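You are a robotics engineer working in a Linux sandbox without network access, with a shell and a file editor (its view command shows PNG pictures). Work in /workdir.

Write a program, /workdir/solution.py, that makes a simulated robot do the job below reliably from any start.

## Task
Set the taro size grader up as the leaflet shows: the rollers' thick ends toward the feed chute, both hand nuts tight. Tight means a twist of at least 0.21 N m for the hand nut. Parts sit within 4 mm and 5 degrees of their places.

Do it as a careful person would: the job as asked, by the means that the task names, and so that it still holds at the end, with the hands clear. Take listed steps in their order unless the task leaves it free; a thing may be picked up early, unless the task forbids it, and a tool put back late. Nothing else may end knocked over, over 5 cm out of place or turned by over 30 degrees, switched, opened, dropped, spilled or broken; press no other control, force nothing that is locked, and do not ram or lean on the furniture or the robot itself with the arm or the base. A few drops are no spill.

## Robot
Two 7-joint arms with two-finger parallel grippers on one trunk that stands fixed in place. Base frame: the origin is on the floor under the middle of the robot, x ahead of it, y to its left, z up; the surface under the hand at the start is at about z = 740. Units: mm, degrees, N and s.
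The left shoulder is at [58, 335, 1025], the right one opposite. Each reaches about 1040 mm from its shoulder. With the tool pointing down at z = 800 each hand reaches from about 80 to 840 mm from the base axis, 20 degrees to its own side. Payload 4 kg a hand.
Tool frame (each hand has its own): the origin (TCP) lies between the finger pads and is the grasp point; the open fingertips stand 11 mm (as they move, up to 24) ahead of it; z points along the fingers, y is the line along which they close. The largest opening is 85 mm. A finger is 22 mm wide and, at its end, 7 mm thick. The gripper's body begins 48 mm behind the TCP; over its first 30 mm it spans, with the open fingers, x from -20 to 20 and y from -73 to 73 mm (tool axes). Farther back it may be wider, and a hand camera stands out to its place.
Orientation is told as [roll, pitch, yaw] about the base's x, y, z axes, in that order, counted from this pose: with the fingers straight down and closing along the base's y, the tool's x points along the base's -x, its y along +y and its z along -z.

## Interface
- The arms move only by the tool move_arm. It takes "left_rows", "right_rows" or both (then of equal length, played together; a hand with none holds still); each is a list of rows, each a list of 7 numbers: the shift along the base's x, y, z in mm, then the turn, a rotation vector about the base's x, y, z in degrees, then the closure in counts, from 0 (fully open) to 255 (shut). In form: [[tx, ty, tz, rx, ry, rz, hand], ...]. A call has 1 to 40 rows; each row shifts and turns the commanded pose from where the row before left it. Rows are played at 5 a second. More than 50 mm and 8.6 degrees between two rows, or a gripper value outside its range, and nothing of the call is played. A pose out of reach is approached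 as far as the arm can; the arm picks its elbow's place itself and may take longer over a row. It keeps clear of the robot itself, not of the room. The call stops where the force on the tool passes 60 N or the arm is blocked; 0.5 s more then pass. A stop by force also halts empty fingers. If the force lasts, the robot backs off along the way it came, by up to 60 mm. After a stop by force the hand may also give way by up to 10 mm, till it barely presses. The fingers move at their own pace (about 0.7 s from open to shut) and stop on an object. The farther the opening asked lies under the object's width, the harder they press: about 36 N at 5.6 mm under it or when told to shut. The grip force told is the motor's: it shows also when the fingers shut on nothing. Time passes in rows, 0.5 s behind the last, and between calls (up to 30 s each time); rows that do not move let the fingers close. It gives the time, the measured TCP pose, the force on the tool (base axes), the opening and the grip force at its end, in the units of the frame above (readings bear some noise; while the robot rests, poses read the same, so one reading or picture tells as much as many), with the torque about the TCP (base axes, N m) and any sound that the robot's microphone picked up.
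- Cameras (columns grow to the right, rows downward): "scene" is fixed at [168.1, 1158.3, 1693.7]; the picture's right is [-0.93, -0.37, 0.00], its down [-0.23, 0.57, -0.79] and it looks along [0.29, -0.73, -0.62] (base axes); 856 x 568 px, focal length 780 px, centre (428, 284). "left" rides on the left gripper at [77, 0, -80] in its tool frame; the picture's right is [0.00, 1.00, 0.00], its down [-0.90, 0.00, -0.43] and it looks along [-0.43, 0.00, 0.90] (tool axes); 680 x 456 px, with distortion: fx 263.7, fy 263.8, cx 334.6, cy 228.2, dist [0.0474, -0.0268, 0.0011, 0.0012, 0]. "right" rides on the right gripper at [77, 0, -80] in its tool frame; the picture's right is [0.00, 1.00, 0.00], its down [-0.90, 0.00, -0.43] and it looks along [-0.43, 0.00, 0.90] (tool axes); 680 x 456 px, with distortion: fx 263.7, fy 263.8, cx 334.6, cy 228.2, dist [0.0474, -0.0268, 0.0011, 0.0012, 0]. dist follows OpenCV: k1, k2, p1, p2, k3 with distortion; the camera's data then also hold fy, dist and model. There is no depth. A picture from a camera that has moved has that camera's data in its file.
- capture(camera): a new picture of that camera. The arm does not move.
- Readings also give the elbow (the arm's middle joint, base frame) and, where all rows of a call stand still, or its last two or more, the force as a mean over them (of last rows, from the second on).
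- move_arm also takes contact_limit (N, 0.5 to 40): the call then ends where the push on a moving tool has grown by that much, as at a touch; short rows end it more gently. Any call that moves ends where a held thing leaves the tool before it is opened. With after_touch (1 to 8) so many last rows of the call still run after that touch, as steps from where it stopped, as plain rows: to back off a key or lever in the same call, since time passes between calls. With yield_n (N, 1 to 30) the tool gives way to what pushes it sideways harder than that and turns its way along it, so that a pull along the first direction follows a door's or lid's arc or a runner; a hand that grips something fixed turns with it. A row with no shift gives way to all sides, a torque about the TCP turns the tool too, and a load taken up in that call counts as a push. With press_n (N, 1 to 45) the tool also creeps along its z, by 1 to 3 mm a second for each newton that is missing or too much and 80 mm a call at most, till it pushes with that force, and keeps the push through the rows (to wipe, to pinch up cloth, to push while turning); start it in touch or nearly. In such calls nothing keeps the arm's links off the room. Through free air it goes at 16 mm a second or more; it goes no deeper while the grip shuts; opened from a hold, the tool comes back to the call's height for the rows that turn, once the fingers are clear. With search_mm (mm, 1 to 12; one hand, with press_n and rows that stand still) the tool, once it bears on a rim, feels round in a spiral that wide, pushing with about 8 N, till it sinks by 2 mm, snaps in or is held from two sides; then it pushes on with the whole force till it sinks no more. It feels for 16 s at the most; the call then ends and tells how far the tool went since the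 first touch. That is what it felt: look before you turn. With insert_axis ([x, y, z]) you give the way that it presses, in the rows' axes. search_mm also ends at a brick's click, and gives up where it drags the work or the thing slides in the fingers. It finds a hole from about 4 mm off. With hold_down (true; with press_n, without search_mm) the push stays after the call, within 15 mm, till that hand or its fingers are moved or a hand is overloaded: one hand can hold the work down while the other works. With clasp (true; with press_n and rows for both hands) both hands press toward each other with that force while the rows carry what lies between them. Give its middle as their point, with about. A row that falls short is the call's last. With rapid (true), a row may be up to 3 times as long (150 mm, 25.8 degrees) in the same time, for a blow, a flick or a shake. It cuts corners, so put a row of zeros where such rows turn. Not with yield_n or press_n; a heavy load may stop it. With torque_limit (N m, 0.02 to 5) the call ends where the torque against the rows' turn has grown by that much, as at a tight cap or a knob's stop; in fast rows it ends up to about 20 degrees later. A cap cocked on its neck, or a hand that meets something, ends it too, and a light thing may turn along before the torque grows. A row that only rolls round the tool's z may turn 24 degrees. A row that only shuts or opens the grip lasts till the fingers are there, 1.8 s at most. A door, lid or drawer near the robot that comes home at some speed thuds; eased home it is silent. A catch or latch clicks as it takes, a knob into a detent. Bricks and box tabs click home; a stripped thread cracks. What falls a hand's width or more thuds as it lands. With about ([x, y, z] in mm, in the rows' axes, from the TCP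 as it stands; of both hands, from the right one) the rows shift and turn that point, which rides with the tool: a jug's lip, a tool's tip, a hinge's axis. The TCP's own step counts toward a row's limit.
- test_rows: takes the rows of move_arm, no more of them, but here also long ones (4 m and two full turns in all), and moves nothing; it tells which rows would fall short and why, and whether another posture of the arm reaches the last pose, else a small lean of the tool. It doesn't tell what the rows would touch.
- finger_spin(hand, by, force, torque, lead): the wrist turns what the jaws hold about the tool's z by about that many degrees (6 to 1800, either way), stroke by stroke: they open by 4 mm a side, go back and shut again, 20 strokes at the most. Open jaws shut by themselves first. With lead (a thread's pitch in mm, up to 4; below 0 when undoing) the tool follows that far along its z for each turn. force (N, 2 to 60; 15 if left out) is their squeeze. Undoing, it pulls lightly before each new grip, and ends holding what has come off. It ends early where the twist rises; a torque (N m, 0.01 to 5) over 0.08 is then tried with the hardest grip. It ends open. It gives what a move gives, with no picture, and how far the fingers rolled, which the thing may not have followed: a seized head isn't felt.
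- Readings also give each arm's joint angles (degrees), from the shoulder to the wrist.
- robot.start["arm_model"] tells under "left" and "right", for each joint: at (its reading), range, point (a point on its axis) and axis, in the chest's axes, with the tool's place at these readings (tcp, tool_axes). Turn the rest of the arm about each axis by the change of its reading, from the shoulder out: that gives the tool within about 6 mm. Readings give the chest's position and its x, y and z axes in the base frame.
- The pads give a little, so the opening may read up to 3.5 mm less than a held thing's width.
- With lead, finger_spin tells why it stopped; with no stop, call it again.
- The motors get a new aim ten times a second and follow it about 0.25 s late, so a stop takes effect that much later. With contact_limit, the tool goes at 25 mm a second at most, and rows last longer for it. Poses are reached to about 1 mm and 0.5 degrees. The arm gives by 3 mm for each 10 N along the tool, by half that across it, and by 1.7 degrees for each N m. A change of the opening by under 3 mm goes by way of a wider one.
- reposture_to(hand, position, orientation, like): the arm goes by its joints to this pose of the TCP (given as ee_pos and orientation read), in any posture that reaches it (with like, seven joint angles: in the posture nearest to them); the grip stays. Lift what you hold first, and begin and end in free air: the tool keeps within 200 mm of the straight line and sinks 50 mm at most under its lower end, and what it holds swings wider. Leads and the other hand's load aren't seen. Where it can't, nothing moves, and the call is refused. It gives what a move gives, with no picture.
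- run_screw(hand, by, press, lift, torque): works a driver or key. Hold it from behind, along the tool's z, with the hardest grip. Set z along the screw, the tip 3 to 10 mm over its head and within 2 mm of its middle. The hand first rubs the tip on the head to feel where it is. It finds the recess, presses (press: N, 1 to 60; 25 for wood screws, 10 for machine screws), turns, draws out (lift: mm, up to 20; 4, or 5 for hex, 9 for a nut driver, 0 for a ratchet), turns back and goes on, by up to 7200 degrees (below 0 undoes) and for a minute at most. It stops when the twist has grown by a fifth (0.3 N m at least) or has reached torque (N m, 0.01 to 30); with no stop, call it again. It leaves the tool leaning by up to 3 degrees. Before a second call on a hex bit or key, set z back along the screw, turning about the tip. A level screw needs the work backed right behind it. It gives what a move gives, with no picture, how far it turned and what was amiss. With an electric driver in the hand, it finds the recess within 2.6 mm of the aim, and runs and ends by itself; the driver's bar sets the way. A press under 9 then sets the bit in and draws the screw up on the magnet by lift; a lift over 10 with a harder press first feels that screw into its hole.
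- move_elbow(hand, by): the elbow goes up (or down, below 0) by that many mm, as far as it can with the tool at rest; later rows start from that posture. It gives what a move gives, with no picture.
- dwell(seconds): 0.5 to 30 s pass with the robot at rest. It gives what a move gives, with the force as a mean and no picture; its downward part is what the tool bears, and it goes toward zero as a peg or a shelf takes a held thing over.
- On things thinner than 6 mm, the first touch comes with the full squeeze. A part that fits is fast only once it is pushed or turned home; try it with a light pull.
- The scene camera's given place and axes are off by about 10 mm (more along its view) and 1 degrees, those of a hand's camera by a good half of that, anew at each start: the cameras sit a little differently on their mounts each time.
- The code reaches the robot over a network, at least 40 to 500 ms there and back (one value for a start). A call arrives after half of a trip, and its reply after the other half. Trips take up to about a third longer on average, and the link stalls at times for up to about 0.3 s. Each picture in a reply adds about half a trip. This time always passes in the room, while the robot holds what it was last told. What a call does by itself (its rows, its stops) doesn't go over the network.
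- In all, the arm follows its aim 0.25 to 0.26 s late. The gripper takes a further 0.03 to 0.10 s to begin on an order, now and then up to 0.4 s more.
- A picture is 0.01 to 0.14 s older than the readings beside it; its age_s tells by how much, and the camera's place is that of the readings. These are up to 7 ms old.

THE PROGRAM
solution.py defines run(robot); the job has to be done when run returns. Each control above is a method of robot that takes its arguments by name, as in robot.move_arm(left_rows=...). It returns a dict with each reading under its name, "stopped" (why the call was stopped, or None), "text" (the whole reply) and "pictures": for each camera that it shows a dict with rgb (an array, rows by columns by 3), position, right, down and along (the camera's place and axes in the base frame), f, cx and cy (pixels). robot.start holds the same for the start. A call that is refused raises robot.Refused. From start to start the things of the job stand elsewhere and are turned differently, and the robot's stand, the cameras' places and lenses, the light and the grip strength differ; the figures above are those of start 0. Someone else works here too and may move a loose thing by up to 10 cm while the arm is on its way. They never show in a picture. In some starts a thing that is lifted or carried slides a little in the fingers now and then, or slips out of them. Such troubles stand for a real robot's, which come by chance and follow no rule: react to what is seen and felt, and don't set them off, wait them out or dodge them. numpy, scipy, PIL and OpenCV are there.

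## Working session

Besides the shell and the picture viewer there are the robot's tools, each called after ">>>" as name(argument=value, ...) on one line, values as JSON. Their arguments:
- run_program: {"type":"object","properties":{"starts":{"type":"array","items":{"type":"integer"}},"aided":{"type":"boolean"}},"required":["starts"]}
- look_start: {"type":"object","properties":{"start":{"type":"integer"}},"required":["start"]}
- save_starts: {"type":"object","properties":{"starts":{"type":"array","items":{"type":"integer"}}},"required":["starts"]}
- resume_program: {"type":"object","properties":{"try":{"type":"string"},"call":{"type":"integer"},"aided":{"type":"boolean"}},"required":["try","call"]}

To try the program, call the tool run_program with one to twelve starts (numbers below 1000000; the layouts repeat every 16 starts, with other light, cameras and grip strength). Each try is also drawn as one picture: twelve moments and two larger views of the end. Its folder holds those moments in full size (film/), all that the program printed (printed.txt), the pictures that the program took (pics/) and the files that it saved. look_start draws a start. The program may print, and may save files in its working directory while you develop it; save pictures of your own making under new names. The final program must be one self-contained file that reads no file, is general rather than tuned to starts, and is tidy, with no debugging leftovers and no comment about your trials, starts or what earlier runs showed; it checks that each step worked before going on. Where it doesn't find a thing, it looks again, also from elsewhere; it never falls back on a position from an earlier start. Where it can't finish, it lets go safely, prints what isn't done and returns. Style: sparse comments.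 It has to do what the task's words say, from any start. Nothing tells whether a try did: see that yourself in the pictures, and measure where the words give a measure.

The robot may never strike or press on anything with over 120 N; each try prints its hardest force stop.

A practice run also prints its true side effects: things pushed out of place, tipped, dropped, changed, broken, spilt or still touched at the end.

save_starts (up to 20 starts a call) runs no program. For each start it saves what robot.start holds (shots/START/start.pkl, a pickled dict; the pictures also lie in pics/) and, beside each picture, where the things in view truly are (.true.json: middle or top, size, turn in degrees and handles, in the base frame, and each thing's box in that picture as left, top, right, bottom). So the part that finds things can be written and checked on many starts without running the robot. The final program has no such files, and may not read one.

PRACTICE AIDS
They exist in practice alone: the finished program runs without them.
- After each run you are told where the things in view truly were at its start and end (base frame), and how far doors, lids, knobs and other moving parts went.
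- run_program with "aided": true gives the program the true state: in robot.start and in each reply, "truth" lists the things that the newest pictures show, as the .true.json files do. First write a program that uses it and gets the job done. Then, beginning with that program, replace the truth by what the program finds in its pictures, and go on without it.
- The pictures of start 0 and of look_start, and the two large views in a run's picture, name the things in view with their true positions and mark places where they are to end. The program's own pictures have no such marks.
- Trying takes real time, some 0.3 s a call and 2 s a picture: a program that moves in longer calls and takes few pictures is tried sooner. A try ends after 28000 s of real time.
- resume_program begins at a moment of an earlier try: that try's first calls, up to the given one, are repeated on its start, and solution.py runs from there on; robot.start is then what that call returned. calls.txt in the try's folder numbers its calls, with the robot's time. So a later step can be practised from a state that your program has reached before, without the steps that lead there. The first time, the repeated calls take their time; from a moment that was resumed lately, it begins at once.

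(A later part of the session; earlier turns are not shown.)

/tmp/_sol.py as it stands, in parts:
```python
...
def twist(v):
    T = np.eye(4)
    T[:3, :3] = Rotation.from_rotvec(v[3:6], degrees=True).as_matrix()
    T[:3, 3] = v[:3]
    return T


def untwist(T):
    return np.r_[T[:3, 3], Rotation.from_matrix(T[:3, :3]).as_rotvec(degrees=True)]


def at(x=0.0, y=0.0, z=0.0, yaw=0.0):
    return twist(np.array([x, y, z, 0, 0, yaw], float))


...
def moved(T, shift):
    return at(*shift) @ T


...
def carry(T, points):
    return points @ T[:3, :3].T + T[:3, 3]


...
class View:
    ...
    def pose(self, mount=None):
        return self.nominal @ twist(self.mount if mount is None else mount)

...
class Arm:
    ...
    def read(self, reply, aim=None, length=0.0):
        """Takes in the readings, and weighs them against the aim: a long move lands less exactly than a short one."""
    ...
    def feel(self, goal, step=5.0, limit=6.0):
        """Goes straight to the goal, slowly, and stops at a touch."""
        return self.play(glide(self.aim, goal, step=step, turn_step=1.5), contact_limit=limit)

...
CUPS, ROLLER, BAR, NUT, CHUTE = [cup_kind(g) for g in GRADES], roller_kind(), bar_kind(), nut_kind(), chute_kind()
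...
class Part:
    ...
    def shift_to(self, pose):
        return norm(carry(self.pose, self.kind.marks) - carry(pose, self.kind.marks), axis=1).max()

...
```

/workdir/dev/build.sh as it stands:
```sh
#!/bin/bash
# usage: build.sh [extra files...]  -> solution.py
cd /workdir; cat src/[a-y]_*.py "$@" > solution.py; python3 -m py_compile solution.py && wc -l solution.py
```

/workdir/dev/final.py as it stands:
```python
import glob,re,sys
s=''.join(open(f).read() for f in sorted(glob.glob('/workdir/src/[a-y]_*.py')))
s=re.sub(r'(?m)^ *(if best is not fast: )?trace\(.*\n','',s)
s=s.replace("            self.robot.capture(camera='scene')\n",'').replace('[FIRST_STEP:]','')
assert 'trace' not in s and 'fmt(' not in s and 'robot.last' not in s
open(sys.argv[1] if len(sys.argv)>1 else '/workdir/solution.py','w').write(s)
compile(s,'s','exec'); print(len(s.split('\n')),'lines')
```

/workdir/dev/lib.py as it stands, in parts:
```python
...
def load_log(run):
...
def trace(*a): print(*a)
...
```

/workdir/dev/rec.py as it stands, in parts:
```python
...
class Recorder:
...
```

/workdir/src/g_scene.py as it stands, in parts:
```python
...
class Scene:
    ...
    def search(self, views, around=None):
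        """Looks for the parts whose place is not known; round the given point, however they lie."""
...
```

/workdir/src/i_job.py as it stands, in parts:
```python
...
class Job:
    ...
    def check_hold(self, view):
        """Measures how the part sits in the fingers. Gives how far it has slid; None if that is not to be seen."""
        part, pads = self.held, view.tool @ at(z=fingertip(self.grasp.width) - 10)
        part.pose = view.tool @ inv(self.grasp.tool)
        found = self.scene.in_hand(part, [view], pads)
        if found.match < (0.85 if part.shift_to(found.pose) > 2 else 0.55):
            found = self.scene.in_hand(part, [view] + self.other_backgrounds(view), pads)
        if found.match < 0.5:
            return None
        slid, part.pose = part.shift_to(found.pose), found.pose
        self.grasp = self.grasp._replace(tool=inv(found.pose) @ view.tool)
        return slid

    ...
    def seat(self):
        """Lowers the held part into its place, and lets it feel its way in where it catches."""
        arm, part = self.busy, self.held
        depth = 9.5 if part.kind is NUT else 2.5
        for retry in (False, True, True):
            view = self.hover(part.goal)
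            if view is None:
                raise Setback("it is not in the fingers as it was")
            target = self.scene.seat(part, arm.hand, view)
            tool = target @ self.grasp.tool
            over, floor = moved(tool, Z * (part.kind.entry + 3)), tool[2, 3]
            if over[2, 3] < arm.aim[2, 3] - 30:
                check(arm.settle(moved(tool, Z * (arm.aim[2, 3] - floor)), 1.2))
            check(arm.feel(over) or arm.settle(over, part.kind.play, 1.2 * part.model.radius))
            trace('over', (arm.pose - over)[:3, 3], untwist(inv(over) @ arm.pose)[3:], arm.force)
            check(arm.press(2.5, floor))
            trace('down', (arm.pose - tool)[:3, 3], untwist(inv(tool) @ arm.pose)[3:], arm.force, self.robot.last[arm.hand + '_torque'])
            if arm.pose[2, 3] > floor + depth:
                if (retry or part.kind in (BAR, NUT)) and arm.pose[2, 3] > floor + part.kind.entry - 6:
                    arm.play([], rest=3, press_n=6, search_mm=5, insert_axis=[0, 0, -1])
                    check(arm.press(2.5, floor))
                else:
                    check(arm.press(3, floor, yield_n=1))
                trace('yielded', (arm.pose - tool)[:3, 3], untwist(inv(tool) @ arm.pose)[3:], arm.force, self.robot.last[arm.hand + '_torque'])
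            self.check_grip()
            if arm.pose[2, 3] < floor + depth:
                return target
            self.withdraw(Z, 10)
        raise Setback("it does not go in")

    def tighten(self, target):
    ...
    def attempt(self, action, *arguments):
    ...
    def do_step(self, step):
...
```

```bash
cd /workdir; cp dev/final_027.txt solution.py; for r in 104 112 113 116; do echo == $r; grep "HOLD ERROR" runs/034_start$r/trace.txt | sed 's/.*HOLD ERROR //' | tr '\n' ';'; echo; done; for r in 112; do echo == $r; grep -E "PLAN|SETBACK|VERIFY|LAY|yielded|search_mm" runs/034_start$r/trace.txt | cut -c1-130; done;  for r in 113 116; do echo == $r; grep -E "PLAN|SETBACK|VERIFY|LAY" runs/034_start$r/trace.txt | cut -c1-130; done
```

```text
== 104
red cup 2.1;red cup 0.1;orange cup 0.5;orange cup 0.1;yellow cup 4.5;yellow cup 1.1;green cup 2.6;green cup 1.1;green cup 1.4;red cup 1.0;green cup 3.5;green cup 2.4;green cup 0.1;roller 5.6;roller 1.2;keeper bar 14.2;keeper bar 1.3;keeper bar 1.9;feed chute 5.9;feed chute 0.4;feed chute 0.2;
== 112
red cup 1.0;red cup 0.3;red cup 0.5;red cup 0.2;red cup 0.7;red cup 0.1;red cup 1.0;red cup 0.2;red cup 2.6;red cup 0.2;red cup 1.3;red cup 0.2;red cup 2.0;red cup 0.1;red cup 2.6;red cup 0.1;red cup 1.7;red cup 0.1;red cup 1.7;red cup 0.2;orange cup 0.7;orange cup 0.6;orange cup 0.2;yellow cup 0.3;yellow cup 0.1;yellow cup 2.5;yellow cup 0.3;green cup 1.3;yellow cup 1.9;yellow cup 0.1;yellow cup 1.2;yellow cup 0.1;roller 1.8;roller 5.7;roller 0.9;roller 5.3;roller 1.6;roller 7.4;keeper bar 0.4;keeper bar 0.6;keeper bar 2.2;feed chute 0.6;feed chute 0.9;feed chute 1.8;feed chute 0.3;
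== 113
red cup 1.2;orange cup 1.0;orange cup 0.2;yellow cup 1.2;green cup 2.8;green cup 0.1;roller 1.3;roller 0.8;roller 2.2;keeper bar 1.7;keeper bar 1.6;keeper bar 1.0;feed chute 0.8;
== 116
red cup 1.5;red cup 0.0;orange cup 1.5;orange cup 0.0;yellow cup 0.2;yellow cup 0.3;yellow cup 0.1;yellow cup 1.0;yellow cup 0.1;yellow cup 1.1;yellow cup 0.1;green cup 0.5;green cup 2.4;green cup 1.9;red cup 1.4;roller 1.9;roller 1.6;keeper bar 1.9;keeper bar 0.8;feed chute 0.5;feed chute 0.8;feed chute 0.4;
== 112
[48 t=77 cpu=21] PLAN red cup right seat (632,-265,795 y68 l13,-5) -> (636,-99,801 y-89 l-14,0) 22
[73 t=149 cpu=23] yielded [-0.33  0.83  7.12] [-0.1  -0.26  0.08] [0.5 0.8 3.3] [-0.16, 0.05, -0.01]
[77 t=156 cpu=24] LAY red cup
[82 t=169 cpu=25] SETBACK laid down
[92 t=184 cpu=32] PLAN red cup right seat (569,-206,795 y179 l0,0) -> (665,-64,801 y-179 l0,0) 22
[111 t=235 cpu=34] yielded [0.27 0.32 7.06] [-0.05 -0.25 -0.16] [ 0.  -0.5  2.2] [-0.01, 0.07, 0.01]
[126 t=271 cpu=36]    * move_arm {'press_n': 6, 'search_mm': 5, 'insert_axis': [0, 0, -1]} the right tool went since the first tou
[127 t=273 cpu=36] yielded [ 1.03 -3.23 -0.37] [ 0.09  2.16 -0.21] [ 0.7 -0.8  3.3] [-0.06, 0.08, -0.02]
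[135 t=284 cpu=36] VERIFY red cup 0.82 3.9
[135 t=284 cpu=42] PLAN red cup right seat (691,-68,801 y-179 l-1,-6) -> (692,-64,801 y-179 l0,-7) 22
[156 t=338 cpu=44] yielded [ 0.07 -0.39  6.09] [-0.07 -0.35 -0.14] [0.3 0.7 3.5] [0.05, 0.18, -0.03]
[168 t=370 cpu=44]    * move_arm {'press_n': 6, 'search_mm': 5, 'insert_axis': [0, 0, -1]} the right tool went since the first tou
[169 t=371 cpu=44] yielded [ 1.79  1.6  -0.54] [-0.03  1.11 -0.74] [-0.1  0.4  3.2] [0.03, -0.01, 0.01]
[177 t=383 cpu=45] VERIFY red cup 0.78 3.6
[177 t=383 cpu=51] PLAN red cup right seat (692,-63,801 y-179 l0,-6) -> (692,-64,801 y-179 l0,-7) 22
[194 t=432 cpu=52] yielded [0.16 0.14 6.31] [ 0.12 -0.22  0.02] [ 0.  -0.3  3. ] [0.01, 0.16, -0.01]
[204 t=460 cpu=53]    * move_arm {'press_n': 6, 'search_mm': 5, 'insert_axis': [0, 0, -1]} the right tool went since the first tou
[205 t=462 cpu=53] yielded [ 2.39  1.48 -0.89] [ 0.07  1.06 -1.15] [ 0.5 -1.1  2.4] [0.0, -0.02, 0.0]
[213 t=473 cpu=53] VERIFY red cup 0.73 3.8
[213 t=473 cpu=59] PLAN red cup right seat (692,-63,802 y-179 l0,-6) -> (692,-64,801 y-179 l0,-7) 22
[234 t=525 cpu=60] yielded [-0.72 -0.45  5.77] [-0.03 -0.16 -0.04] [0.7 0.  2.5] [-0.05, 0.14, 0.01]
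[245 t=559 cpu=60]    * move_arm {'press_n': 6, 'search_mm': 5, 'insert_axis': [0, 0, -1]} the right tool went since the first tou
[246 t=561 cpu=60] yielded [ 3.45  1.93 -0.74] [-0.12  1.41 -0.12] [0.6 0.4 1.5] [-0.06, 0.01, -0.01]
[254 t=572 cpu=60] VERIFY red cup 0.77 4.8
[254 t=572 cpu=66] PLAN red cup right seat (693,-62,801 y179 l0,-6) -> (692,-64,801 y-179 l0,-7) 22
[270 t=620 cpu=68] yielded [-0.27  0.12  6.12] [ 0.01 -0.21  0.12] [ 0.7 -0.3  2.1] [0.02, 0.1, 0.0]
[278 t=646 cpu=69]    * move_arm {'press_n': 6, 'search_mm': 5, 'insert_axis': [0, 0, -1]} the right tool went since the first tou
[279 t=648 cpu=69] yielded [ 4.24 -1.7  -0.17] [-0.02  0.56 -0.47] [-0.6  0.3  3.3] [-0.02, -0.16, -0.04]
[287 t=659 cpu=69] VERIFY red cup 0.81 4.8
[287 t=659 cpu=76] PLAN red cup right seat (693,-66,801 y-179 l0,-7) -> (692,-64,801 y-179 l0,-7) 22
[304 t=707 cpu=76] yielded [-0.35 -0.25  6.44] [ 0.2  -0.15 -0.09] [-0.8  0.2  1.7] [0.01, 0.08, 0.03]
[314 t=739 cpu=77]    * move_arm {'press_n': 6, 'search_mm': 5, 'insert_axis': [0, 0, -1]} the right tool went since the first tou
[315 t=741 cpu=77] yielded [ 3.59  3.17 -0.53] [-0.49 -0.47 -1.9 ] [-1.9 -1.2  1.7] [0.02, -0.01, -0.18]
[323 t=752 cpu=77] VERIFY red cup 0.79 4.9
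[323 t=752 cpu=83] PLAN red cup right seat (693,-62,802 y-179 l0,-7) -> (692,-64,801 y-179 l0,-7) 22
[341 t=801 cpu=84] yielded [-0.51  0.34  6.19] [ 0.19 -0.38  0.04] [-0.1 -0.1  1.9] [0.03, 0.13, 0.02]
[352 t=832 cpu=84]    * move_arm {'press_n': 6, 'search_mm': 5, 'insert_axis': [0, 0, -1]} the right tool went since the first tou
[353 t=833 cpu=84] yielded [2.09 0.01 0.13] [ 0.37  1.48 -0.94] [-0.1  0.5  2. ] [0.01, 0.02, -0.05]
[361 t=844 cpu=85] VERIFY red cup 0.76 3.6
[361 t=844 cpu=91] PLAN red cup right seat (692,-64,801 y-179 l0,-6) -> (692,-64,801 y-179 l0,-7) 22
[379 t=894 cpu=92] yielded [-0.27 -0.02  6.28] [-0.09 -0.39 -0.13] [0.6 0.3 2.1] [0.03, 0.13, 0.0]
[387 t=920 cpu=92]    * move_arm {'press_n': 6, 'search_mm': 5, 'insert_axis': [0, 0, -1]} the right tool went since the first tou
[388 t=922 cpu=92] yielded [2.3  0.19 0.18] [-0.11  1.45 -1.41] [-0.5  0.6  2. ] [0.03, -0.14, 0.02]
[396 t=934 cpu=93] VERIFY red cup 0.72 4.6
[396 t=934 cpu=99] PLAN red cup right seat (692,-64,802 y-179 l0,-6) -> (692,-64,801 y-179 l0,-7) 22
[414 t=983 cpu=99] yielded [-0.89 -0.44  5.57] [-0.08 -0.25  0.17] [ 0.2 -0.2  2.4] [-0.05, 0.14, 0.02]
[423 t=1010 cpu=99]    * move_arm {'press_n': 6, 'search_mm': 5, 'insert_axis': [0, 0, -1]} the right tool went since the first to
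[424 t=1012 cpu=99] yielded [ 2.01 -0.28 -0.66] [-0.01  1.18 -0.54] [-0.5 -0.7  2.3] [0.0, -0.17, -0.04]
[432 t=1023 cpu=100] VERIFY red cup 0.78 2.8
[432 t=1023 cpu=100] PLAN orange cup right seat (810,-383,795 y161 l-4,-14) -> (636,-20,801 y-89 l14,0) 22
[447 t=1051 cpu=102] LAY orange cup
[453 t=1067 cpu=103] SETBACK laid down
[464 t=1085 cpu=104] PLAN orange cup right seat (571,-242,795 y-90 l0,0) -> (636,-17,801 y-89 l0,0) 22
[485 t=1130 cpu=106] yielded [0.4  0.75 7.27] [-0.1   0.2   0.04] [ 0.3 -0.5  2.9] [0.11, 0.02, -0.01]
[497 t=1154 cpu=107]    * move_arm {'press_n': 6, 'search_mm': 5, 'insert_axis': [0, 0, -1]} the right tool went since the first t
[498 t=1156 cpu=107] yielded [ 1.45 -0.4  -0.2 ] [ 0.08 -0.64 -0.02] [0.6 0.2 2.1] [0.03, -0.02, 0.0]
[505 t=1165 cpu=107] VERIFY orange cup 0.90 1.7
[505 t=1165 cpu=108] PLAN yellow cup right seat (600,-389,795 y126 l-6,-4) -> (636,66,801 y-89 l7,0) 22
[527 t=1213 cpu=109] yielded [0.18 0.18 6.93] [-0.04  0.14 -0.  ] [-1.3  0.   2.9] [0.13, 0.02, 0.02]
[536 t=1242 cpu=110]    * move_arm {'press_n': 6, 'search_mm': 5, 'insert_axis': [0, 0, -1]} the right tool went since the first t
[537 t=1244 cpu=110] yielded [-2.85 -5.35  0.88] [-1.1  -0.97 -0.36] [0.3 1.1 2.1] [-0.1, 0.01, -0.01]
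[544 t=1254 cpu=110] VERIFY yellow cup 0.95 5.3
[544 t=1254 cpu=111] PLAN yellow cup left seat (634,65,802 y89 l0,0) -> (636,67,801 y90 l0,0) 22
[569 t=1310 cpu=116] yielded [ 0.68 -0.02  8.37] [-0.01 -0.26 -0.01] [ 0.6 -0.5  2.6] [0.1, 0.06, 0.02]
[585 t=1344 cpu=120]    * move_arm {'press_n': 6, 'search_mm': 5, 'insert_axis': [0, 0, -1]} the left tool went since the first to
[586 t=1346 cpu=120] yielded [-2.44 -2.31  1.21] [0.73 2.95 0.24] [-0.1  1.   2.3] [0.0, 0.06, -0.03]
[593 t=1358 cpu=120] VERIFY yellow cup 0.80 3.0
[593 t=1358 cpu=122] PLAN green cup right seat (740,-219,794 y-150 l14,-25) -> (636,146,800 y-89 l29,0) 22
[619 t=1420 cpu=124] VERIFY green cup 0.77 1.4
[632 t=1443 cpu=126] VERIFY yellow cup 0.86 3.9
[632 t=1443 cpu=126] PLAN yellow cup left seat (634,67,801 y89 l0,0) -> (636,67,801 y90 l0,0) 22
[649 t=1487 cpu=128] yielded [0.04 0.12 8.22] [ 0.05 -0.41 -0.3 ] [-0.5 -0.7  3.2] [0.11, 0.03, 0.01]
[653 t=1492 cpu=129] LAY yellow cup
[658 t=1506 cpu=129] SETBACK laid down
[666 t=1523 cpu=131] PLAN yellow cup left seat (328,-70,795 y90 l0,0) -> (636,67,801 y90 l0,0) 22
[684 t=1564 cpu=132] yielded [ 0.35 -0.14  7.85] [-0.13 -0.34  0.08] [-0.5  0.   2.9] [0.12, 0.03, 0.03]
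[695 t=1587 cpu=133]    * move_arm {'press_n': 6, 'search_mm': 5, 'insert_axis': [0, 0, -1]} the left tool went since the first to
[696 t=1589 cpu=133] yielded [ 0.33 -2.47  1.13] [ 0.17  0.66 -0.1 ] [-0.6  0.3  3. ] [0.01, 0.06, -0.02]
[703 t=1601 cpu=134] VERIFY yellow cup 0.87 2.9
[711 t=1618 cpu=141] PLAN roller left seat (553,94,781 y92 l0,0) -> (725,73,868 y90 l0,-14) 52
[735 t=1670 cpu=142] yielded [0.01 0.26 3.07] [-0.17  0.39  0.12] [0.3 0.5 0.2] [-0.26, -0.01, 0.01]
[753 t=1708 cpu=143]    * move_arm {'press_n': 6, 'search_mm': 5, 'insert_axis': [0, 0, -1]} the left tool went since the first to
[754 t=1710 cpu=143] yielded [-1.13  5.44 -1.11] [ 0.26 -2.42 -0.4 ] [ 0.1  0.5 -1.3] [0.02, 0.02, 0.08]
[760 t=1718 cpu=143] VERIFY roller 0.85 4.7
[760 t=1718 cpu=149] PLAN roller left seat (724,75,868 y90 l0,-15) -> (725,73,868 y90 l0,-14) 52
[782 t=1765 cpu=150] yielded [-0.25 -0.    2.78] [ 0.13  0.24 -0.21] [-0.3  1.9 -0.7] [-0.22, -0.01, 0.03]
[797 t=1799 cpu=151]    * move_arm {'press_n': 6, 'search_mm': 5, 'insert_axis': [0, 0, -1]} the left tool went since the first to
[798 t=1801 cpu=151] yielded [-1.57  3.24 -0.69] [ 0.77 -2.87  0.14] [ 0.9  1.1 -0.8] [-0.03, 0.01, 0.0]
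[804 t=1810 cpu=151] VERIFY roller 0.87 2.9
[804 t=1810 cpu=152] PLAN roller left seat (481,90,781 y92 l0,0) -> (658,73,869 y90 l0,0) 52
[831 t=1859 cpu=153] yielded [ 0.03 -0.02  3.66] [-0.35  0.23 -0.06] [-0.9  0.7  0. ] [-0.28, 0.01, -0.04]
[845 t=1891 cpu=154]    * move_arm {'press_n': 6, 'search_mm': 5, 'insert_axis': [0, 0, -1]} the left tool went since the first to
[846 t=1893 cpu=154] yielded [-0.3   1.75 -1.31] [-0.43 -2.62 -0.35] [ 0.6 -0.3 -0.9] [0.01, -0.02, -0.03]
[853 t=1905 cpu=154] VERIFY roller 0.89 2.4
[861 t=1922 cpu=160] PLAN keeper bar left seat (328,367,766 y161 l2,7) -> (626,204,892 y-179 l0,7) 34
[899 t=1996 cpu=165] VERIFY keeper bar 0.67 0.8
[899 t=1996 cpu=165] PLAN keeper bar left seat (571,558,767 y153 l-9,-20) -> (614,-153,893 y-179 l0,-22) 34
[920 t=2035 cpu=167] LAY keeper bar
[925 t=2047 cpu=167] SETBACK laid down
[937 t=2073 cpu=172] PLAN keeper bar right seat (558,-213,765 y179 l0,0) -> (623,-153,891 y-179 l0,0) 34
[976 t=2143 cpu=177] VERIFY keeper bar 0.67 2.1
[984 t=2156 cpu=181] PLAN feed chute left seat (677,421,793 y-159 l0,0) -> (652,278,930 y-89 l0,0) 23
[1005 t=2208 cpu=184] yielded [ 0.   -0.27  7.22] [-0.06 -0.12  0.26] [ 0.6 -0.2  0.3] [-0.08, 0.01, 0.02]
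[1011 t=2214 cpu=185] LAY feed chute
[1016 t=2227 cpu=185] SETBACK laid down
[1023 t=2236 cpu=190] PLAN feed chute left seat (588,425,793 y-89 l0,0) -> (652,278,930 y-89 l0,0) 23
[1039 t=2273 cpu=192] yielded [ 0.04 -0.95  7.88] [-0.03 -0.12 -0.02] [ 1.3  0.  -0.1] [-0.05, 0.01, 0.0]
[1048 t=2290 cpu=193]    * move_arm {'press_n': 6, 'search_mm': 5, 'insert_axis': [0, 0, -1]} the left tool went since the first t
[1049 t=2292 cpu=193] yielded [ 0.26 -1.01  0.46] [-0.47 -0.26  0.05] [1.5 0.7 0.7] [0.02, 0.03, 0.01]
[1056 t=2305 cpu=193] VERIFY feed chute 0.76 2.1
== 113
[49 t=87 cpu=18] PLAN red cup right seat (465,-200,795 y177 l0,-7) -> (693,-65,801 y-179 l0,-7) 22
[71 t=153 cpu=19] VERIFY red cup 0.77 2.1
[71 t=153 cpu=19] PLAN orange cup right seat (677,-321,795 y-151 l0,0) -> (637,-17,801 y-89 l0,0) 22
[74 t=159 cpu=20] SETBACK things are not where they were
[85 t=180 cpu=25] PLAN orange cup right seat (677,-321,795 y-151 l0,0) -> (637,-17,801 y-89 l0,0) 22
[120 t=258 cpu=28] VERIFY orange cup 0.69 1.6
[120 t=258 cpu=28] PLAN yellow cup right seat (525,-321,795 y-178 l0,-7) -> (637,65,801 y-89 l7,0) 22
[150 t=322 cpu=32] VERIFY yellow cup 0.90 1.5
[150 t=322 cpu=33] PLAN green cup right seat (540,-248,794 y85 l29,-2) -> (637,146,800 y90 l29,0) 22
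[195 t=423 cpu=39] VERIFY green cup 0.79 2.5
[202 t=436 cpu=46] PLAN roller left seat (481,74,781 y85 l0,0) -> (726,72,868 y90 l0,-14) 52
[214 t=476 cpu=48] LAY roller
[214 t=476 cpu=48] SETBACK there is no room for the hand
[219 t=486 cpu=48] SETBACK laid down
[229 t=506 cpu=56] PLAN roller left seat (727,72,868 y90 l0,-15) -> (726,72,868 y90 l0,-14) 52
[255 t=568 cpu=57] VERIFY roller 0.88 1.5
[255 t=568 cpu=57] PLAN roller left seat (553,69,781 y85 l0,0) -> (659,72,869 y90 l0,0) 52
[290 t=638 cpu=60] VERIFY roller 0.80 2.3
[298 t=656 cpu=65] PLAN keeper bar left seat (456,315,765 y-157 l0,0) -> (624,203,891 y-179 l0,0) 34
[321 t=704 cpu=69] LAY keeper bar
[326 t=721 cpu=70] SETBACK laid down
[334 t=734 cpu=75] PLAN keeper bar left seat (491,348,765 y179 l0,0) -> (624,203,891 y-179 l0,0) 34
[377 t=824 cpu=80] VERIFY keeper bar 0.73 0.7
[377 t=824 cpu=80] PLAN keeper bar left seat (681,470,767 y-95 l22,-2) -> (616,-154,893 y-179 l0,-22) 34
[416 t=903 cpu=86] VERIFY keeper bar 0.83 1.1
[426 t=925 cpu=90] PLAN feed chute left seat (491,435,793 y-155 l0,0) -> (653,278,930 y90 l0,0) 23
[460 t=996 cpu=96] VERIFY feed chute 0.72 1.1
== 116
[47 t=81 cpu=22] PLAN red cup right seat (510,-286,795 y-82 l7,0) -> (692,-64,801 y179 l0,-7) 22
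[86 t=190 cpu=24] VERIFY red cup 0.69 2.7
[86 t=190 cpu=25] PLAN orange cup right seat (783,-367,795 y158 l-2,-7) -> (636,-18,801 y-90 l7,0) 22
[119 t=260 cpu=27] VERIFY orange cup 0.80 3.1
[119 t=260 cpu=28] PLAN yellow cup right seat (392,-379,795 y-163 l-2,7) -> (636,66,801 y89 l7,0) 22
[133 t=291 cpu=30] LAY yellow cup
[138 t=307 cpu=31] SETBACK laid down
[148 t=324 cpu=35] PLAN yellow cup right seat (468,-211,795 y-89 l7,0) -> (636,66,801 y-90 l7,0) 22
[181 t=401 cpu=37] VERIFY yellow cup 0.92 5.4
[181 t=401 cpu=37] PLAN yellow cup left seat (638,65,801 y90 l0,0) -> (636,68,801 y89 l0,0) 22
[214 t=484 cpu=40] VERIFY yellow cup 0.82 3.7
[214 t=484 cpu=41] PLAN yellow cup left seat (638,67,802 y90 l0,0) -> (636,68,801 y89 l0,0) 22
[248 t=564 cpu=44] VERIFY yellow cup 0.85 2.9
[248 t=564 cpu=44] PLAN green cup right seat (645,-295,794 y122 l18,12) -> (636,148,800 y89 l22,0) 22
[263 t=602 cpu=47] SETBACK stopped in row 11 (right hand): the force on the tool changed by as much as was asked; the commanded po
[285 t=638 cpu=52] PLAN green cup left seat (325,53,795 y151 l7,13) -> (636,150,801 y89 l14,0) 22
[307 t=695 cpu=55] VERIFY green cup 0.70 1.7
[321 t=728 cpu=57] VERIFY red cup 0.77 5.0
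[321 t=728 cpu=59] PLAN red cup right seat (638,-94,801 y-90 l-15,0) -> (636,-98,801 y-90 l-15,0) 22
[353 t=803 cpu=63] VERIFY red cup 0.77 1.2
[367 t=828 cpu=65] VERIFY green cup 0.77 2.7
[367 t=828 cpu=72] PLAN roller left seat (466,120,781 y93 l0,0) -> (726,73,868 y89 l0,-14) 52
[401 t=906 cpu=75] VERIFY roller 0.90 3.1
[401 t=906 cpu=75] PLAN roller left seat (538,124,781 y93 l0,0) -> (659,73,869 y89 l0,0) 52
[431 t=967 cpu=78] VERIFY roller 0.81 2.0
[440 t=986 cpu=84] PLAN keeper bar left seat (613,500,765 y-172 l0,0) -> (624,204,891 y179 l0,0) 34
[468 t=1052 cpu=89] VERIFY keeper bar 0.55 1.6
[468 t=1052 cpu=90] PLAN keeper bar left seat (515,496,767 y-136 l-15,16) -> (614,-153,893 y0 l0,-22) 34
[477 t=1072 cpu=90] SETBACK the fingers did not close on it
[487 t=1094 cpu=91] PLAN keeper bar left seat (401,452,767 y-125 l-24,17) -> (682,-153,892 y0 l0,-29) 34
[516 t=1156 cpu=93] VERIFY keeper bar 0.80 0.6
[523 t=1170 cpu=99] PLAN feed chute left seat (603,406,793 y-120 l0,0) -> (653,279,930 y-90 l0,0) 23
[536 t=1203 cpu=103] LAY feed chute
[542 t=1218 cpu=103] SETBACK laid down
[551 t=1235 cpu=110] PLAN feed chute left seat (589,424,793 y-89 l0,0) -> (653,279,930 y-90 l0,0) 23
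[583 t=1324 cpu=115] VERIFY feed chute 0.58 2.8
```

```bash
cd /workdir; grep -B9 -A3 "HOLD ERROR keeper bar 14" runs/034_start104/trace.txt | cut -c1-150; echo; grep -B4 -E "HOLD ERROR roller [57]" runs/034_start112/trace.txt | cut -c1-150; echo; grep -E "^\[(26[0-3]|47[0-7]) " runs/034_start116/trace.txt | grep -v "there " | cut -c1-170; python3 - <<'EOF'
exec(open('dev/lib.py').read())
L=load_log('runs/034_start116')
for n in range(468,490):
    if L[n][0]=='capture': print(n,[(t['centre'],t['yaw']) for t in L[n][2]['truth'] if 'bar' in t['name'] and t['centre'][2]<800])
L=load_log('runs/034_start104')
n0=int([l for l in open('runs/034_start104/trace.txt') if 'HOLD ERROR keeper bar 14' in l][0].split()[0][1:])
for n in range(n0-18,n0+1):
    if L[n][0]=='capture': print(n,[(t['centre'],t['yaw'],t['tilt']) for t in L[n][2]['truth'] if 'bar' in t['name'] and t['centre'][2]>800])
EOF
```

```text
[478 t=1194 cpu=106] at grasp [ 0.55 -0.55  0.33  0.25 -0.3  -0.34]
[482 t=1200 cpu=106] closed 18.2 [-0.1 -0.3 -0.3] [-0.15  0.14  0.02  0.02  0.1   0.16]
[484 t=1204 cpu=106] lifted 18.2 [ 0.  -0.3  0.5] [0.01, 0.02, -0.01]
[484 t=1204 cpu=106] FAKE keeper bar [-2.58  0.    9.86  0.   -0.21  0.  ]
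[486 t=1209 cpu=107]   fast keeper bar [ 0.    0.29  0.39  0.   -0.21  0.05] m 0.66 w 0.16 n 96 c 0.63
[486 t=1209 cpu=107]   slid keeper bar [ 7.48  0.23  0.99  0.03 -0.7  -0.05] m 0.82 w 0.64 n 93 c 0.80
[492 t=1218 cpu=107]   fast keeper bar [-0.03  0.25  0.55  0.   -0.27 -0.01] m 0.44 w 0.12 n 288 c 0.43
[492 t=1218 cpu=109]   slid keeper bar [ -5.47   0.12 -17.33   0.15   5.3   -0.11] m 0.80 w 0.69 n 333 c 0.74
[494 t=1222 cpu=109]   fast keeper bar [-0.05 -0.22 -0.17 -0.02  0.11 -0.11] m 0.64 w 0.40 n 111 c 0.60
[494 t=1222 cpu=110] HOLD ERROR keeper bar 14.2
[494 t=1222 cpu=110] LAY keeper bar
[497 t=1234 cpu=111] opened 24.9 [-0.6 -0.4 -0.3]
[499 t=1237 cpu=111] SETBACK laid down

[735 t=1670 cpu=142] yielded [0.01 0.26 3.07] [-0.17  0.39  0.12] [0.3 0.5 0.2] [-0.26, -0.01, 0.01]
[739 t=1675 cpu=142]   fast roller [ 0.26  0.01  0.41 -0.35  0.03  0.35] m 0.85 w 0.35 n 128 c 0.79
[739 t=1675 cpu=143]   slid roller [-0.01  0.    1.27 -1.45  0.01  0.02] m 0.97 w 0.93 n 129 c 0.88
[741 t=1677 cpu=143]   fast roller [-0.01  0.02  0.    0.02 -0.    0.02] m 0.98 w 0.96 n 129 c 0.87
[741 t=1677 cpu=143] HOLD ERROR roller 5.7
--
[784 t=1768 cpu=150] FAKE roller [ 6.19  0.    8.45  0.   -0.    0.  ]
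[786 t=1769 cpu=150]   fast roller [ 0.44 -0.01  0.05 -0.    0.05  0.17] m 0.30 w 0.02 n 99 c 0.29
[786 t=1769 cpu=151]   slid roller [ 1.86 -6.07 -6.81 -1.2   0.03 -0.22] m 0.95 w 0.85 n 129 c 0.87
[788 t=1772 cpu=151]   fast roller [-0.01  0.02  0.02 -0.01 -0.    0.02] m 0.96 w 0.85 n 129 c 0.88
[788 t=1772 cpu=151] HOLD ERROR roller 5.3
--
[831 t=1859 cpu=153] yielded [ 0.03 -0.02  3.66] [-0.35  0.23 -0.06] [-0.9  0.7  0. ] [-0.28, 0.01, -0.04]
[835 t=1864 cpu=153]   fast roller [-0.14 -0.07  0.2  -0.27  0.02 -0.05] m 0.78 w 0.19 n 129 c 0.75
[835 t=1864 cpu=154]   slid roller [-0.15  0.09  0.86 -2.06 -0.03 -0.26] m 0.96 w 0.93 n 129 c 0.87
[837 t=1866 cpu=154]   fast roller [ 0.01  0.    0.02  0.   -0.   -0.01] m 0.96 w 0.90 n 129 c 0.88
[837 t=1866 cpu=154] HOLD ERROR roller 7.4

[261 t=597 cpu=46]   fast green cup [-0.24 -0.11 -0.14 -0.23  0.14  0.04] m 0.72 w 0.39 n 185 c 0.64
[261 t=597 cpu=47] HOLD ERROR green cup 0.5
[261 t=597 cpu=47]    local grader [ 0.01 -0.61 -0.01] prior [-0.02 -0.34 -0.  ] 0.6697247706422018 218
[263 t=602 cpu=47]    * move_arm {'contact_limit': 6.0} stopped in row 11 (right hand): touch
[263 t=602 cpu=47] SETBACK stopped in row 11 (right hand): the force on the tool changed by as much as was asked; the commanded pose now lies on the row's line, as far al
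[470 t=1058 cpu=90]   rate keeper bar 6 [ 457.98  441.28  740.     -0.     -0.   -136.51] m 0.94 w 0.60 c 0.89 n 239 delta [ 0.85  0.19 -0.   -0.    0.    0.01]
[475 t=1068 cpu=90] at grasp [ 0.7   0.15  0.53  0.13 -0.1   0.08]
[476 t=1070 cpu=90] closed 0.1 [ 0.6  1.2 -0.1] [ 0.7   0.15  0.53  0.13 -0.1   0.08]
[477 t=1072 cpu=90] SETBACK the fingers did not close on it
468 [([459.0, 441.0, 745.0], -46.0)]
470 [([459.0, 441.0, 745.0], -46.0)]
478 [([395.0, 441.0, 745.0], -35.0)]
482 [([395.0, 441.0, 745.0], -35.0)]
484 [([395.0, 441.0, 745.0], -35.0)]
487 [([395.0, 441.0, 745.0], -35.0)]
489 [([395.0, 441.0, 745.0], -35.0)]
486 [([690.0, 206.0, 905.0], -90.0, 5)]
488 [([689.0, 230.0, 916.0], -90.0, 5)]
491 [([690.0, 181.0, 913.0], -90.0, 7)]
494 [([694.0, 204.0, 910.0], -90.0, 1)]
```

```bash
cd /workdir; python3 - <<'EOF'
def sub(f,a,b):
    s=open(f).read(); assert s.count(a)==1,(f,a,s.count(a)); open(f,'w').write(s.replace(a,b))
f='src/i_job.py'
sub(f,"if found.match < (0.85 if part.shift_to(found.pose) > 2 else 0.55):","if found.match < (0.9 if part.shift_to(found.pose) > 2 else 0.55) or found.weakest < 0.35:")
sub(f,"        depth = 9.5 if part.kind is NUT else 2.5\n","        depth, on_stud = 9.5 if part.kind is NUT else 2.5, part.kind in (BAR, NUT)\n")
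sub(f,"if (retry or part.kind in (BAR, NUT)) and","if (retry or on_stud) and")
sub(f,"""            if arm.pose[2, 3] < floor + depth:
                return target
""","""            if arm.pose[2, 3] < floor + depth:
                if retry and not on_stud:  # feeling round leaves a part at the far end of its play
                    arm.feel(arm.aim @ twist(untwist(inv(arm.aim) @ tool) / 2), step=1, limit=3)
                return target
""")
EOF
cat > dev/offaim.py <<'EOF'
class TestJob(Job):
    """Practice only: falsifies the aim, to try the search."""
    def work(s):
        s.attempt(s.survey, 0)
        seat = s.scene.seat
        s.scene.seat = lambda part, hand, view: moved(seat(part, hand, view), carry(at(yaw=hash(part.kind.name) % 360), X * 2.0))
        done = [s.do_step(s.scene.steps[k]) for k in (0, 1)]
        any(s.attempt(s.park) for _ in range(4))
        return done
def run(robot):
    try:
        print(TestJob(Recorder(robot)).work())
    except Exception:
        trace(traceback.format_exc()); print(traceback.format_exc()[-600:])
EOF
dev/build.sh dev/rec.py dev/offaim.py
```

```text
2168 solution.py
```

>>> run_program(starts=[112,116], aided=true)

```text
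start 112: the program ran to its end; ended at 705 s after 349 calls; force stops 0; side effects: none; picture: runs/035_start112/film.png
truly, at the start (base frame, mm): green grade cup middle [775.0, -267.0, 768.0], turned -150.0 degrees; yellow grade cup middle [556.0, -425.0, 768.0], turned 127.0 degrees; orange grade cup middle [795.0, -439.0, 768.0], turned -19.0 degrees; red grade cup middle [581.0, -242.0, 768.0], turned 68.0 degrees; stepped roller middle [484.0, 42.0, 770.0], turned -87.0 degrees; keeper bar middle [393.0, 346.0, 745.0], turned 72.0 degrees; stepped roller middle [556.0, 46.0, 770.0], turned -87.0 degrees; keeper bar middle [643.0, 522.0, 745.0], turned 64.0 degrees; feed chute middle [688.0, 381.0, 766.0], turned -159.0 degrees; hand nut middle [355.0, 126.0, 749.0], turned -1.0 degrees; hand nut middle [405.0, 20.0, 749.0], turned 142.0 degrees; roller rest middle [519.0, 44.0, 756.0], turned -87.0 degrees
truly, at the end (base frame, mm): green grade cup middle [695.0, 154.0, 774.0], turned -90.0 degrees; yellow grade cup middle [693.0, 67.0, 774.0], turned -90.0 degrees; orange grade cup middle [694.0, -18.0, 774.0], turned 90.0 degrees; red grade cup middle [696.0, -103.0, 774.0], turned 90.0 degrees; stepped roller middle [728.0, 24.0, 858.0], turned -90.0 degrees; keeper bar middle [393.0, 346.0, 745.0], turned 72.0 degrees; stepped roller middle [659.0, 23.0, 858.0], turned -90.0 degrees; keeper bar middle [643.0, 522.0, 745.0], turned 64.0 degrees; feed chute middle [688.0, 381.0, 766.0], turned -159.0 degrees; hand nut middle [355.0, 126.0, 749.0], turned -1.0 degrees; hand nut middle [405.0, 20.0, 749.0], turned 142.0 degrees
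setback: it does not go in
setback: there is nowhere to put it
[True, True]

start 116: the program ran to its end; ended at 545 s after 247 calls; force stops 0; side effects: none; picture: runs/035_start116/film.png
truly, at the start (base frame, mm): green grade cup middle [691.0, -261.0, 768.0], turned -57.0 degrees; yellow grade cup middle [375.0, -325.0, 768.0], turned 16.0 degrees; orange grade cup middle [764.0, -421.0, 768.0], turned 159.0 degrees; red grade cup middle [548.0, -280.0, 768.0], turned 7.0 degrees; stepped roller middle [469.0, 72.0, 770.0], turned -87.0 degrees; keeper bar middle [459.0, 441.0, 745.0], turned -46.0 degrees; stepped roller middle [541.0, 76.0, 770.0], turned -87.0 degrees; keeper bar middle [683.0, 508.0, 745.0], turned -82.0 degrees; feed chute middle [637.0, 380.0, 766.0], turned -120.0 degrees; hand nut middle [471.0, 341.0, 749.0], turned 88.0 degrees; hand nut middle [397.0, 212.0, 749.0], turned 148.0 degrees; roller rest middle [504.0, 74.0, 756.0], turned -87.0 degrees
truly, at the end (base frame, mm): green grade cup middle [695.0, 150.0, 774.0], turned -89.0 degrees; yellow grade cup middle [696.0, 68.0, 774.0], turned -90.0 degrees; orange grade cup middle [692.0, -16.0, 774.0], turned -90.0 degrees; red grade cup middle [696.0, -103.0, 774.0], turned -90.0 degrees; stepped roller middle [728.0, 25.0, 858.0], turned -90.0 degrees; keeper bar middle [459.0, 441.0, 745.0], turned -46.0 degrees; stepped roller middle [658.0, 25.0, 858.0], turned -90.0 degrees; keeper bar middle [683.0, 508.0, 745.0], turned -82.0 degrees; feed chute middle [637.0, 380.0, 766.0], turned -120.0 degrees; hand nut middle [471.0, 341.0, 749.0], turned 88.0 degrees; hand nut middle [397.0, 212.0, 749.0], turned 148.0 degrees; roller rest middle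 [504.0, 74.0, 756.0], turned -87.0 degrees
[True, True]
```

```bash
cd /workdir; cp dev/final_027.txt solution.py; for r in 112 116; do echo == $r; grep -E "SETBACK|VERIFY|yielded|\* move" runs/035_start$r/trace.txt | cut -c1-110; done
```

```text
== 112
[73 t=145 cpu=21] VERIFY red cup 0.74 1.9
[95 t=188 cpu=23] yielded [ 0.95 -0.14  8.12] [-0.13 -0.14 -0.1 ] [-0.1  0.9  2.9] [-0.07, 0.02, 0.01]
[105 t=222 cpu=23]    * move_arm {'press_n': 6, 'search_mm': 5, 'insert_axis': [0, 0, -1]} the right tool went
[106 t=224 cpu=23] yielded [2.47 1.23 0.19] [ 0.17 -0.42 -0.54] [-0.1  0.4  2.9] [0.15, 0.03, 0.02]
[116 t=238 cpu=24] VERIFY orange cup 0.86 1.7
[141 t=289 cpu=26] VERIFY yellow cup 0.94 1.4
[167 t=343 cpu=30] VERIFY green cup 0.76 0.7
[194 t=411 cpu=38] yielded [ 0.3  -0.15  3.83] [ 0.03  0.25 -0.22] [ 0.1  0.8 -0.4] [-0.16, -0.03, 0.11]
[213 t=442 cpu=39] yielded [0.54 0.33 3.26] [-0.05  0.51 -0.18] [ 0.6  0.9 -0.3] [-0.28, 0.01, 0.17]
[230 t=472 cpu=40] yielded [0.82 0.07 3.8 ] [ 0.    0.59 -0.15] [ 1.9 -0.2  0. ] [0.0, 0.0, 0.51]
[232 t=475 cpu=40] SETBACK it does not go in
[242 t=494 cpu=41] SETBACK there is nowhere to put it
[281 t=578 cpu=52] yielded [ 0.68 -0.3   4.07] [-0.1  -0.25 -0.37] [ 0.9  0.2 -0.3] [-0.22, -0.01, 0.12]
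[301 t=610 cpu=53] yielded [ 1.22  1.35 -0.04] [0.01 1.04 0.34] [-1.8 -0.5 -0.2] [-0.08, -0.01, 0.24]
[302 t=611 cpu=53]    * move_arm {'contact_limit': 3} stopped in row 3 (left hand): touch
[309 t=622 cpu=53] VERIFY roller 0.83 1.3
[338 t=680 cpu=56] VERIFY roller 0.88 1.6
== 116
[76 t=157 cpu=22] VERIFY red cup 0.73 0.8
[103 t=211 cpu=25] VERIFY orange cup 0.85 0.8
[130 t=268 cpu=28] VERIFY yellow cup 0.89 1.2
[151 t=321 cpu=33] yielded [0.31 0.05 3.69] [ 0.68  0.08 -0.4 ] [0.1 0.1 2.4] [-0.08, -0.28, 0.02]
[161 t=362 cpu=34]    * move_arm {'press_n': 6, 'search_mm': 5, 'insert_axis': [0, 0, -1]} the right tool went
[162 t=364 cpu=34] yielded [-0.92 -2.43  1.82] [ 1.19 -0.05  0.58] [-0.8  5.4  2.1] [0.17, 0.02, 0.02]
[163 t=365 cpu=34]    * move_arm {'contact_limit': 3} stopped in row 4 (right hand): touch
[170 t=375 cpu=35] VERIFY green cup 0.61 2.4
[205 t=458 cpu=45] VERIFY roller 0.87 1.6
[236 t=519 cpu=48] VERIFY roller 0.79 1.4
```

```bash
cd /workdir; grep -E "^\[(23[0-9]|24[0-9]|25[0-9]) " runs/035_start112/trace.txt | grep -v " there [a-z ]* [01]\." | cut -c1-150 | head -30; python3 dev/final.py; cp solution.py /tmp/final_036.py; rm -rf /tmp/src_036; cp -r src /tmp/src_036; awk 'length>120{print FILENAME": "FNR}' solution.py; diff dev/final_027.txt solution.py
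```

```text
[230 t=472 cpu=40] yielded [0.82 0.07 3.8 ] [ 0.    0.59 -0.15] [ 1.9 -0.2  0. ] [0.0, 0.0, 0.51]
[232 t=475 cpu=40] SETBACK it does not go in
[237 t=478 cpu=40]   fast roller [ 0.03 -0.03  0.24 -0.27  0.02  0.1 ] m 0.87 w 0.45 n 134 c 0.82
[237 t=478 cpu=40]   slid roller [-0.15 -0.11  0.81 -0.82 -0.   -0.07] m 0.95 w 0.85 n 133 c 0.89
[240 t=491 cpu=41] opened 38.5 [ 0.5 -0.2  0.3]
[242 t=494 cpu=41] SETBACK there is nowhere to put it
[251 t=512 cpu=43]   rate roller 6 [ 424.84 -213.99  770.5    -0.     -0.     -0.99] m 0.29 w 0.27 c 0.73 n 976 delta [ 4.03 -4.92 -0.    0.   -0.    
[251 t=512 cpu=43]   rate roller 6 [ 424.83 -214.08  770.5    -0.     -0.     -1.  ] m 0.28 w 0.26 c 0.73 n 976 delta [ 4.03 14.99 -0.    0.   -0.    
[251 t=512 cpu=43]   rate roller 6 [ 425.21 -188.62  770.5    -0.     -0.     -0.93] m 0.22 w 0.07 c 0.68 n 982 delta [ 3.84  0.46 -0.    0.   -0.    
[251 t=512 cpu=43]   rate roller 4 [ 424.14 -211.6   770.5    -0.     -0.     -0.64] m 0.31 w 0.30 c 0.77 n 978 delta [ 3.28 -2.55 -0.    0.   -0.    
[251 t=512 cpu=43]   rate roller 4 [ 425.33 -214.19  770.5    -0.     -0.     -1.52] m 0.30 w 0.26 c 0.72 n 978 delta [-2.5  -0.24 -0.   -0.    0.   -
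[251 t=512 cpu=43]   rate roller 4 [ 424.02 -213.86  770.5    -0.     -0.     -0.62] m 0.31 w 0.31 c 0.74 n 973 delta [ 2.18  0.17 -0.    0.   -0.    
[251 t=512 cpu=43]   rate roller 4 [ 424.9  -211.75  770.5    -0.     -0.     -0.99] m 0.29 w 0.25 c 0.73 n 981 delta [ 0.07 -0.76 -0.    0.    0.    
[251 t=512 cpu=43]   rate roller 4 [ 424.73 -217.25  770.5    -0.     -0.     -0.94] m 0.29 w 0.26 c 0.72 n 971 delta [-0.1  -0.26 -0.    0.   -0.    
[251 t=512 cpu=44]   rate roller 6 [426.06 -44.22 770.5   -0.     0.   178.96] m 0.28 w 0.12 c 0.55 n 719 delta [-2.31  6.22 -0.   -0.   -0.   -0.43]
[251 t=512 cpu=44]   rate roller 6 [ 423.24  -15.21  770.5     0.     -0.   -178.03] m 0.18 w 0.04 c 0.51 n 661 delta [ 0.82 -2.77 -0.   -0.    0.    
[251 t=512 cpu=44]   rate roller 6 [425.99 -46.71 770.5   -0.     0.   178.97] m 0.27 w 0.12 c 0.53 n 725 delta [ -2.27 -11.29  -0.    -0.    -0.    -
[251 t=512 cpu=44]   rate roller 4 [426.19 -40.35 770.5   -0.     0.   178.92] m 0.23 w 0.10 c 0.53 n 731 delta [-2.39  2.35 -0.   -0.   -0.   -0.46]
[251 t=512 cpu=44]   rate roller 4 [426.13 -44.23 770.5   -0.     0.   178.96] m 0.28 w 0.11 c 0.53 n 719 delta [ 2.94  0.07 -0.   -0.    0.    0.  ]
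[251 t=512 cpu=44]   rate roller 4 [425.91 -44.39 770.5   -0.     0.   177.38] m 0.30 w 0.14 c 0.51 n 722 delta [-2.85  0.12 -0.   -0.   -0.   -1.58]
[251 t=512 cpu=44]   rate roller 4 [426.09 -44.22 770.5   -0.     0.   178.96] m 0.28 w 0.12 c 0.55 n 719 delta [-0.08  3.   -0.   -0.    0.    0.  ]
[251 t=512 cpu=44]   rate roller 4 [425.98 -46.88 770.5   -0.     0.   179.04] m 0.29 w 0.13 c 0.53 n 725 delta [ 0.08 -0.34 -0.   -0.    0.    0.08]
[251 t=512 cpu=45]   rate roller 6 [ 417.95 -309.14  770.5    -0.     -0.     -0.75] m 0.23 w 0.09 c 0.49 n 1021 delta [-11.78   5.39   0.    -0.     
[251 t=512 cpu=45]   rate roller 6 [ 422.06 -343.36  770.5    -0.     -0.      1.16] m 0.17 w 0.09 c 0.40 n 1016 delta [-9.28 -8.98  0.   -0.    0.   
[251 t=512 cpu=45]   rate roller 6 [ 419.26 -284.49  770.5    -0.     -0.     -1.89] m 0.23 w 0.07 c 0.57 n 1028 delta [-9.33  9.95 -0.   -0.    0.   
[251 t=512 cpu=46]   rate roller 6 [ 424.3  -211.51  756.      2.74   -0.02   -0.89] m 0.87 w 0.64 c 0.95 n 958 delta [ 0.51 -5.51  0.26 -0.    0.02  
[251 t=512 cpu=51] PLAN roller left seat (481,90,781 y-87 l0,0) -> (725,73,868 y-89 l0,-14) 52
2107 lines
1278,1279c1278,1279
<     def in_hand(self, part, view, pads):
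<         """Where a held part is: it can slide between the pads and turn about the line between them."""
---
>     def in_hand(self, part, views, pads):
>         """Fits a held part: it can slide between the pads, though hardly up, and turn about the line between them."""
1281c1281
<         fast = fit(part.model, part.pose, [view], HELD_FAST, (3, 2, 2), blockers, pads, judged=SLID)
---
>         fast = fit(part.model, part.pose, views, HELD_FAST, (3, 2, 2), blockers, pads, judged=SLID)
1285c1285,1286
<             return (found.closeness + found.weakest / 2) * shown - part.shift_to(found.pose) / 250
---
>             rise = max((carry(found.pose, part.model.centre) - part.centre())[2] - 1, 0)
>             return (found.closeness + found.weakest / 2) * shown - part.shift_to(found.pose) / 250 - rise / 25
1291c1292
<                 slid = fit(part.model, guess, [view], SLID, (6, 4, 3, 2, 2), blockers, pads)
---
>                 slid = fit(part.model, guess, views, SLID, (6, 4, 3, 2, 2), blockers, pads)
1294c1295
<         return best.pose if best.match > 0.5 else None
---
>         return best
1672a1674,1681
>     def over_bare_spot(self, arm, hand):
>         """A pose from which the loaded hand, turned as it is, can go straight down to the bench."""
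>         for _, spot in self.free_places():
>             low = moved(arm.aim, np.r_[(spot - self.part.centre())[:2], TABLE - hand.bottom(arm.aim)])
>             if arm.strain(low, 70) < np.inf and hand.room(low, WIDE_BERTH) >= WIDE_BERTH:
>                 return hand.way_out(low, Z)
>         return None
> 
1832a1842,1853
>     def other_backgrounds(self, view):
>         """More views of the held part, taken a little to either side but placed like the given one."""
>         arm, here, views = self.busy, self.busy.aim, []
>         for side in (-25, 25):
>             there = arm.within_reach(moved(here @ at(y=side), 12 * Z))
>             if self.hand(arm).in_the_open(there):
>                 check(arm.play(glide(arm.aim, there, step=15)))
>                 views.append(arm.look())
>                 views[-1].nominal, views[-1].tool = view.nominal, view.tool
>                 check(arm.play(glide(arm.aim, here, step=15)))
>         return views
> 
1835,1838c1856,1861
<         arm, part = self.busy, self.held
<         part.pose = arm.pose @ inv(self.grasp.tool)
<         pose = self.scene.in_hand(part, view, arm.pose @ at(z=fingertip(self.grasp.width) - 10))
<         if pose is None:
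---
>         part, pads = self.held, view.tool @ at(z=fingertip(self.grasp.width) - 10)
>         part.pose = view.tool @ inv(self.grasp.tool)
>         found = self.scene.in_hand(part, [view], pads)
>         if found.match < (0.9 if part.shift_to(found.pose) > 2 else 0.55) or found.weakest < 0.35:
>             found = self.scene.in_hand(part, [view] + self.other_backgrounds(view), pads)
>         if found.match < 0.5:
1840c1863,1864
<         slid, part.pose, self.grasp = part.shift_to(pose), pose, self.grasp._replace(tool=inv(pose) @ arm.pose)
---
>         slid, part.pose = part.shift_to(found.pose), found.pose
>         self.grasp = self.grasp._replace(tool=inv(found.pose) @ view.tool)
1869a1894,1903
>     def lay_down(self):
>         """Lowers a part that cannot be set down properly until it touches, on a bare spot if one is to be had."""
>         arm, part = self.busy, self.held
>         part.pose = arm.pose @ inv(self.grasp.tool)
>         self.attempt(self.go, arm, self.planner(part).over_bare_spot(arm, self.hand(arm)))
>         arm.feel(moved(arm.aim, Z * (TABLE - self.hand(arm).bottom(arm.aim))), limit=4)
>         part.pose = arm.pose @ inv(self.grasp.tool)
>         self.let_go(part.pose)
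>         part.lose()
> 
1873,1874c1907,1908
<         depth = 9.5 if part.kind is NUT else 2.5
<         for _ in range(3):
---
>         depth, on_stud = 9.5 if part.kind is NUT else 2.5, part.kind in (BAR, NUT)
>         for retry in (False, True, True):
1886c1920
<                 if part.kind in (BAR, NUT) and arm.pose[2, 3] > floor + part.kind.entry - 6:
---
>                 if (retry or on_stud) and arm.pose[2, 3] > floor + part.kind.entry - 6:
1892a1927,1928
>                 if retry and not on_stud:  # feeling round leaves a part at the far end of its play
>                     arm.feel(arm.aim @ twist(untwist(inv(arm.aim) @ tool) / 2), step=1, limit=3)
1957,1960c1993
<                     arm.feel(moved(arm.aim, Z * (TABLE - self.hand(arm).bottom(arm.aim))), limit=4)
<                     part.pose = arm.pose @ inv(self.grasp.tool)
<                     self.let_go(part.pose)
<                     part.lose()
---
>                     self.lay_down()
```

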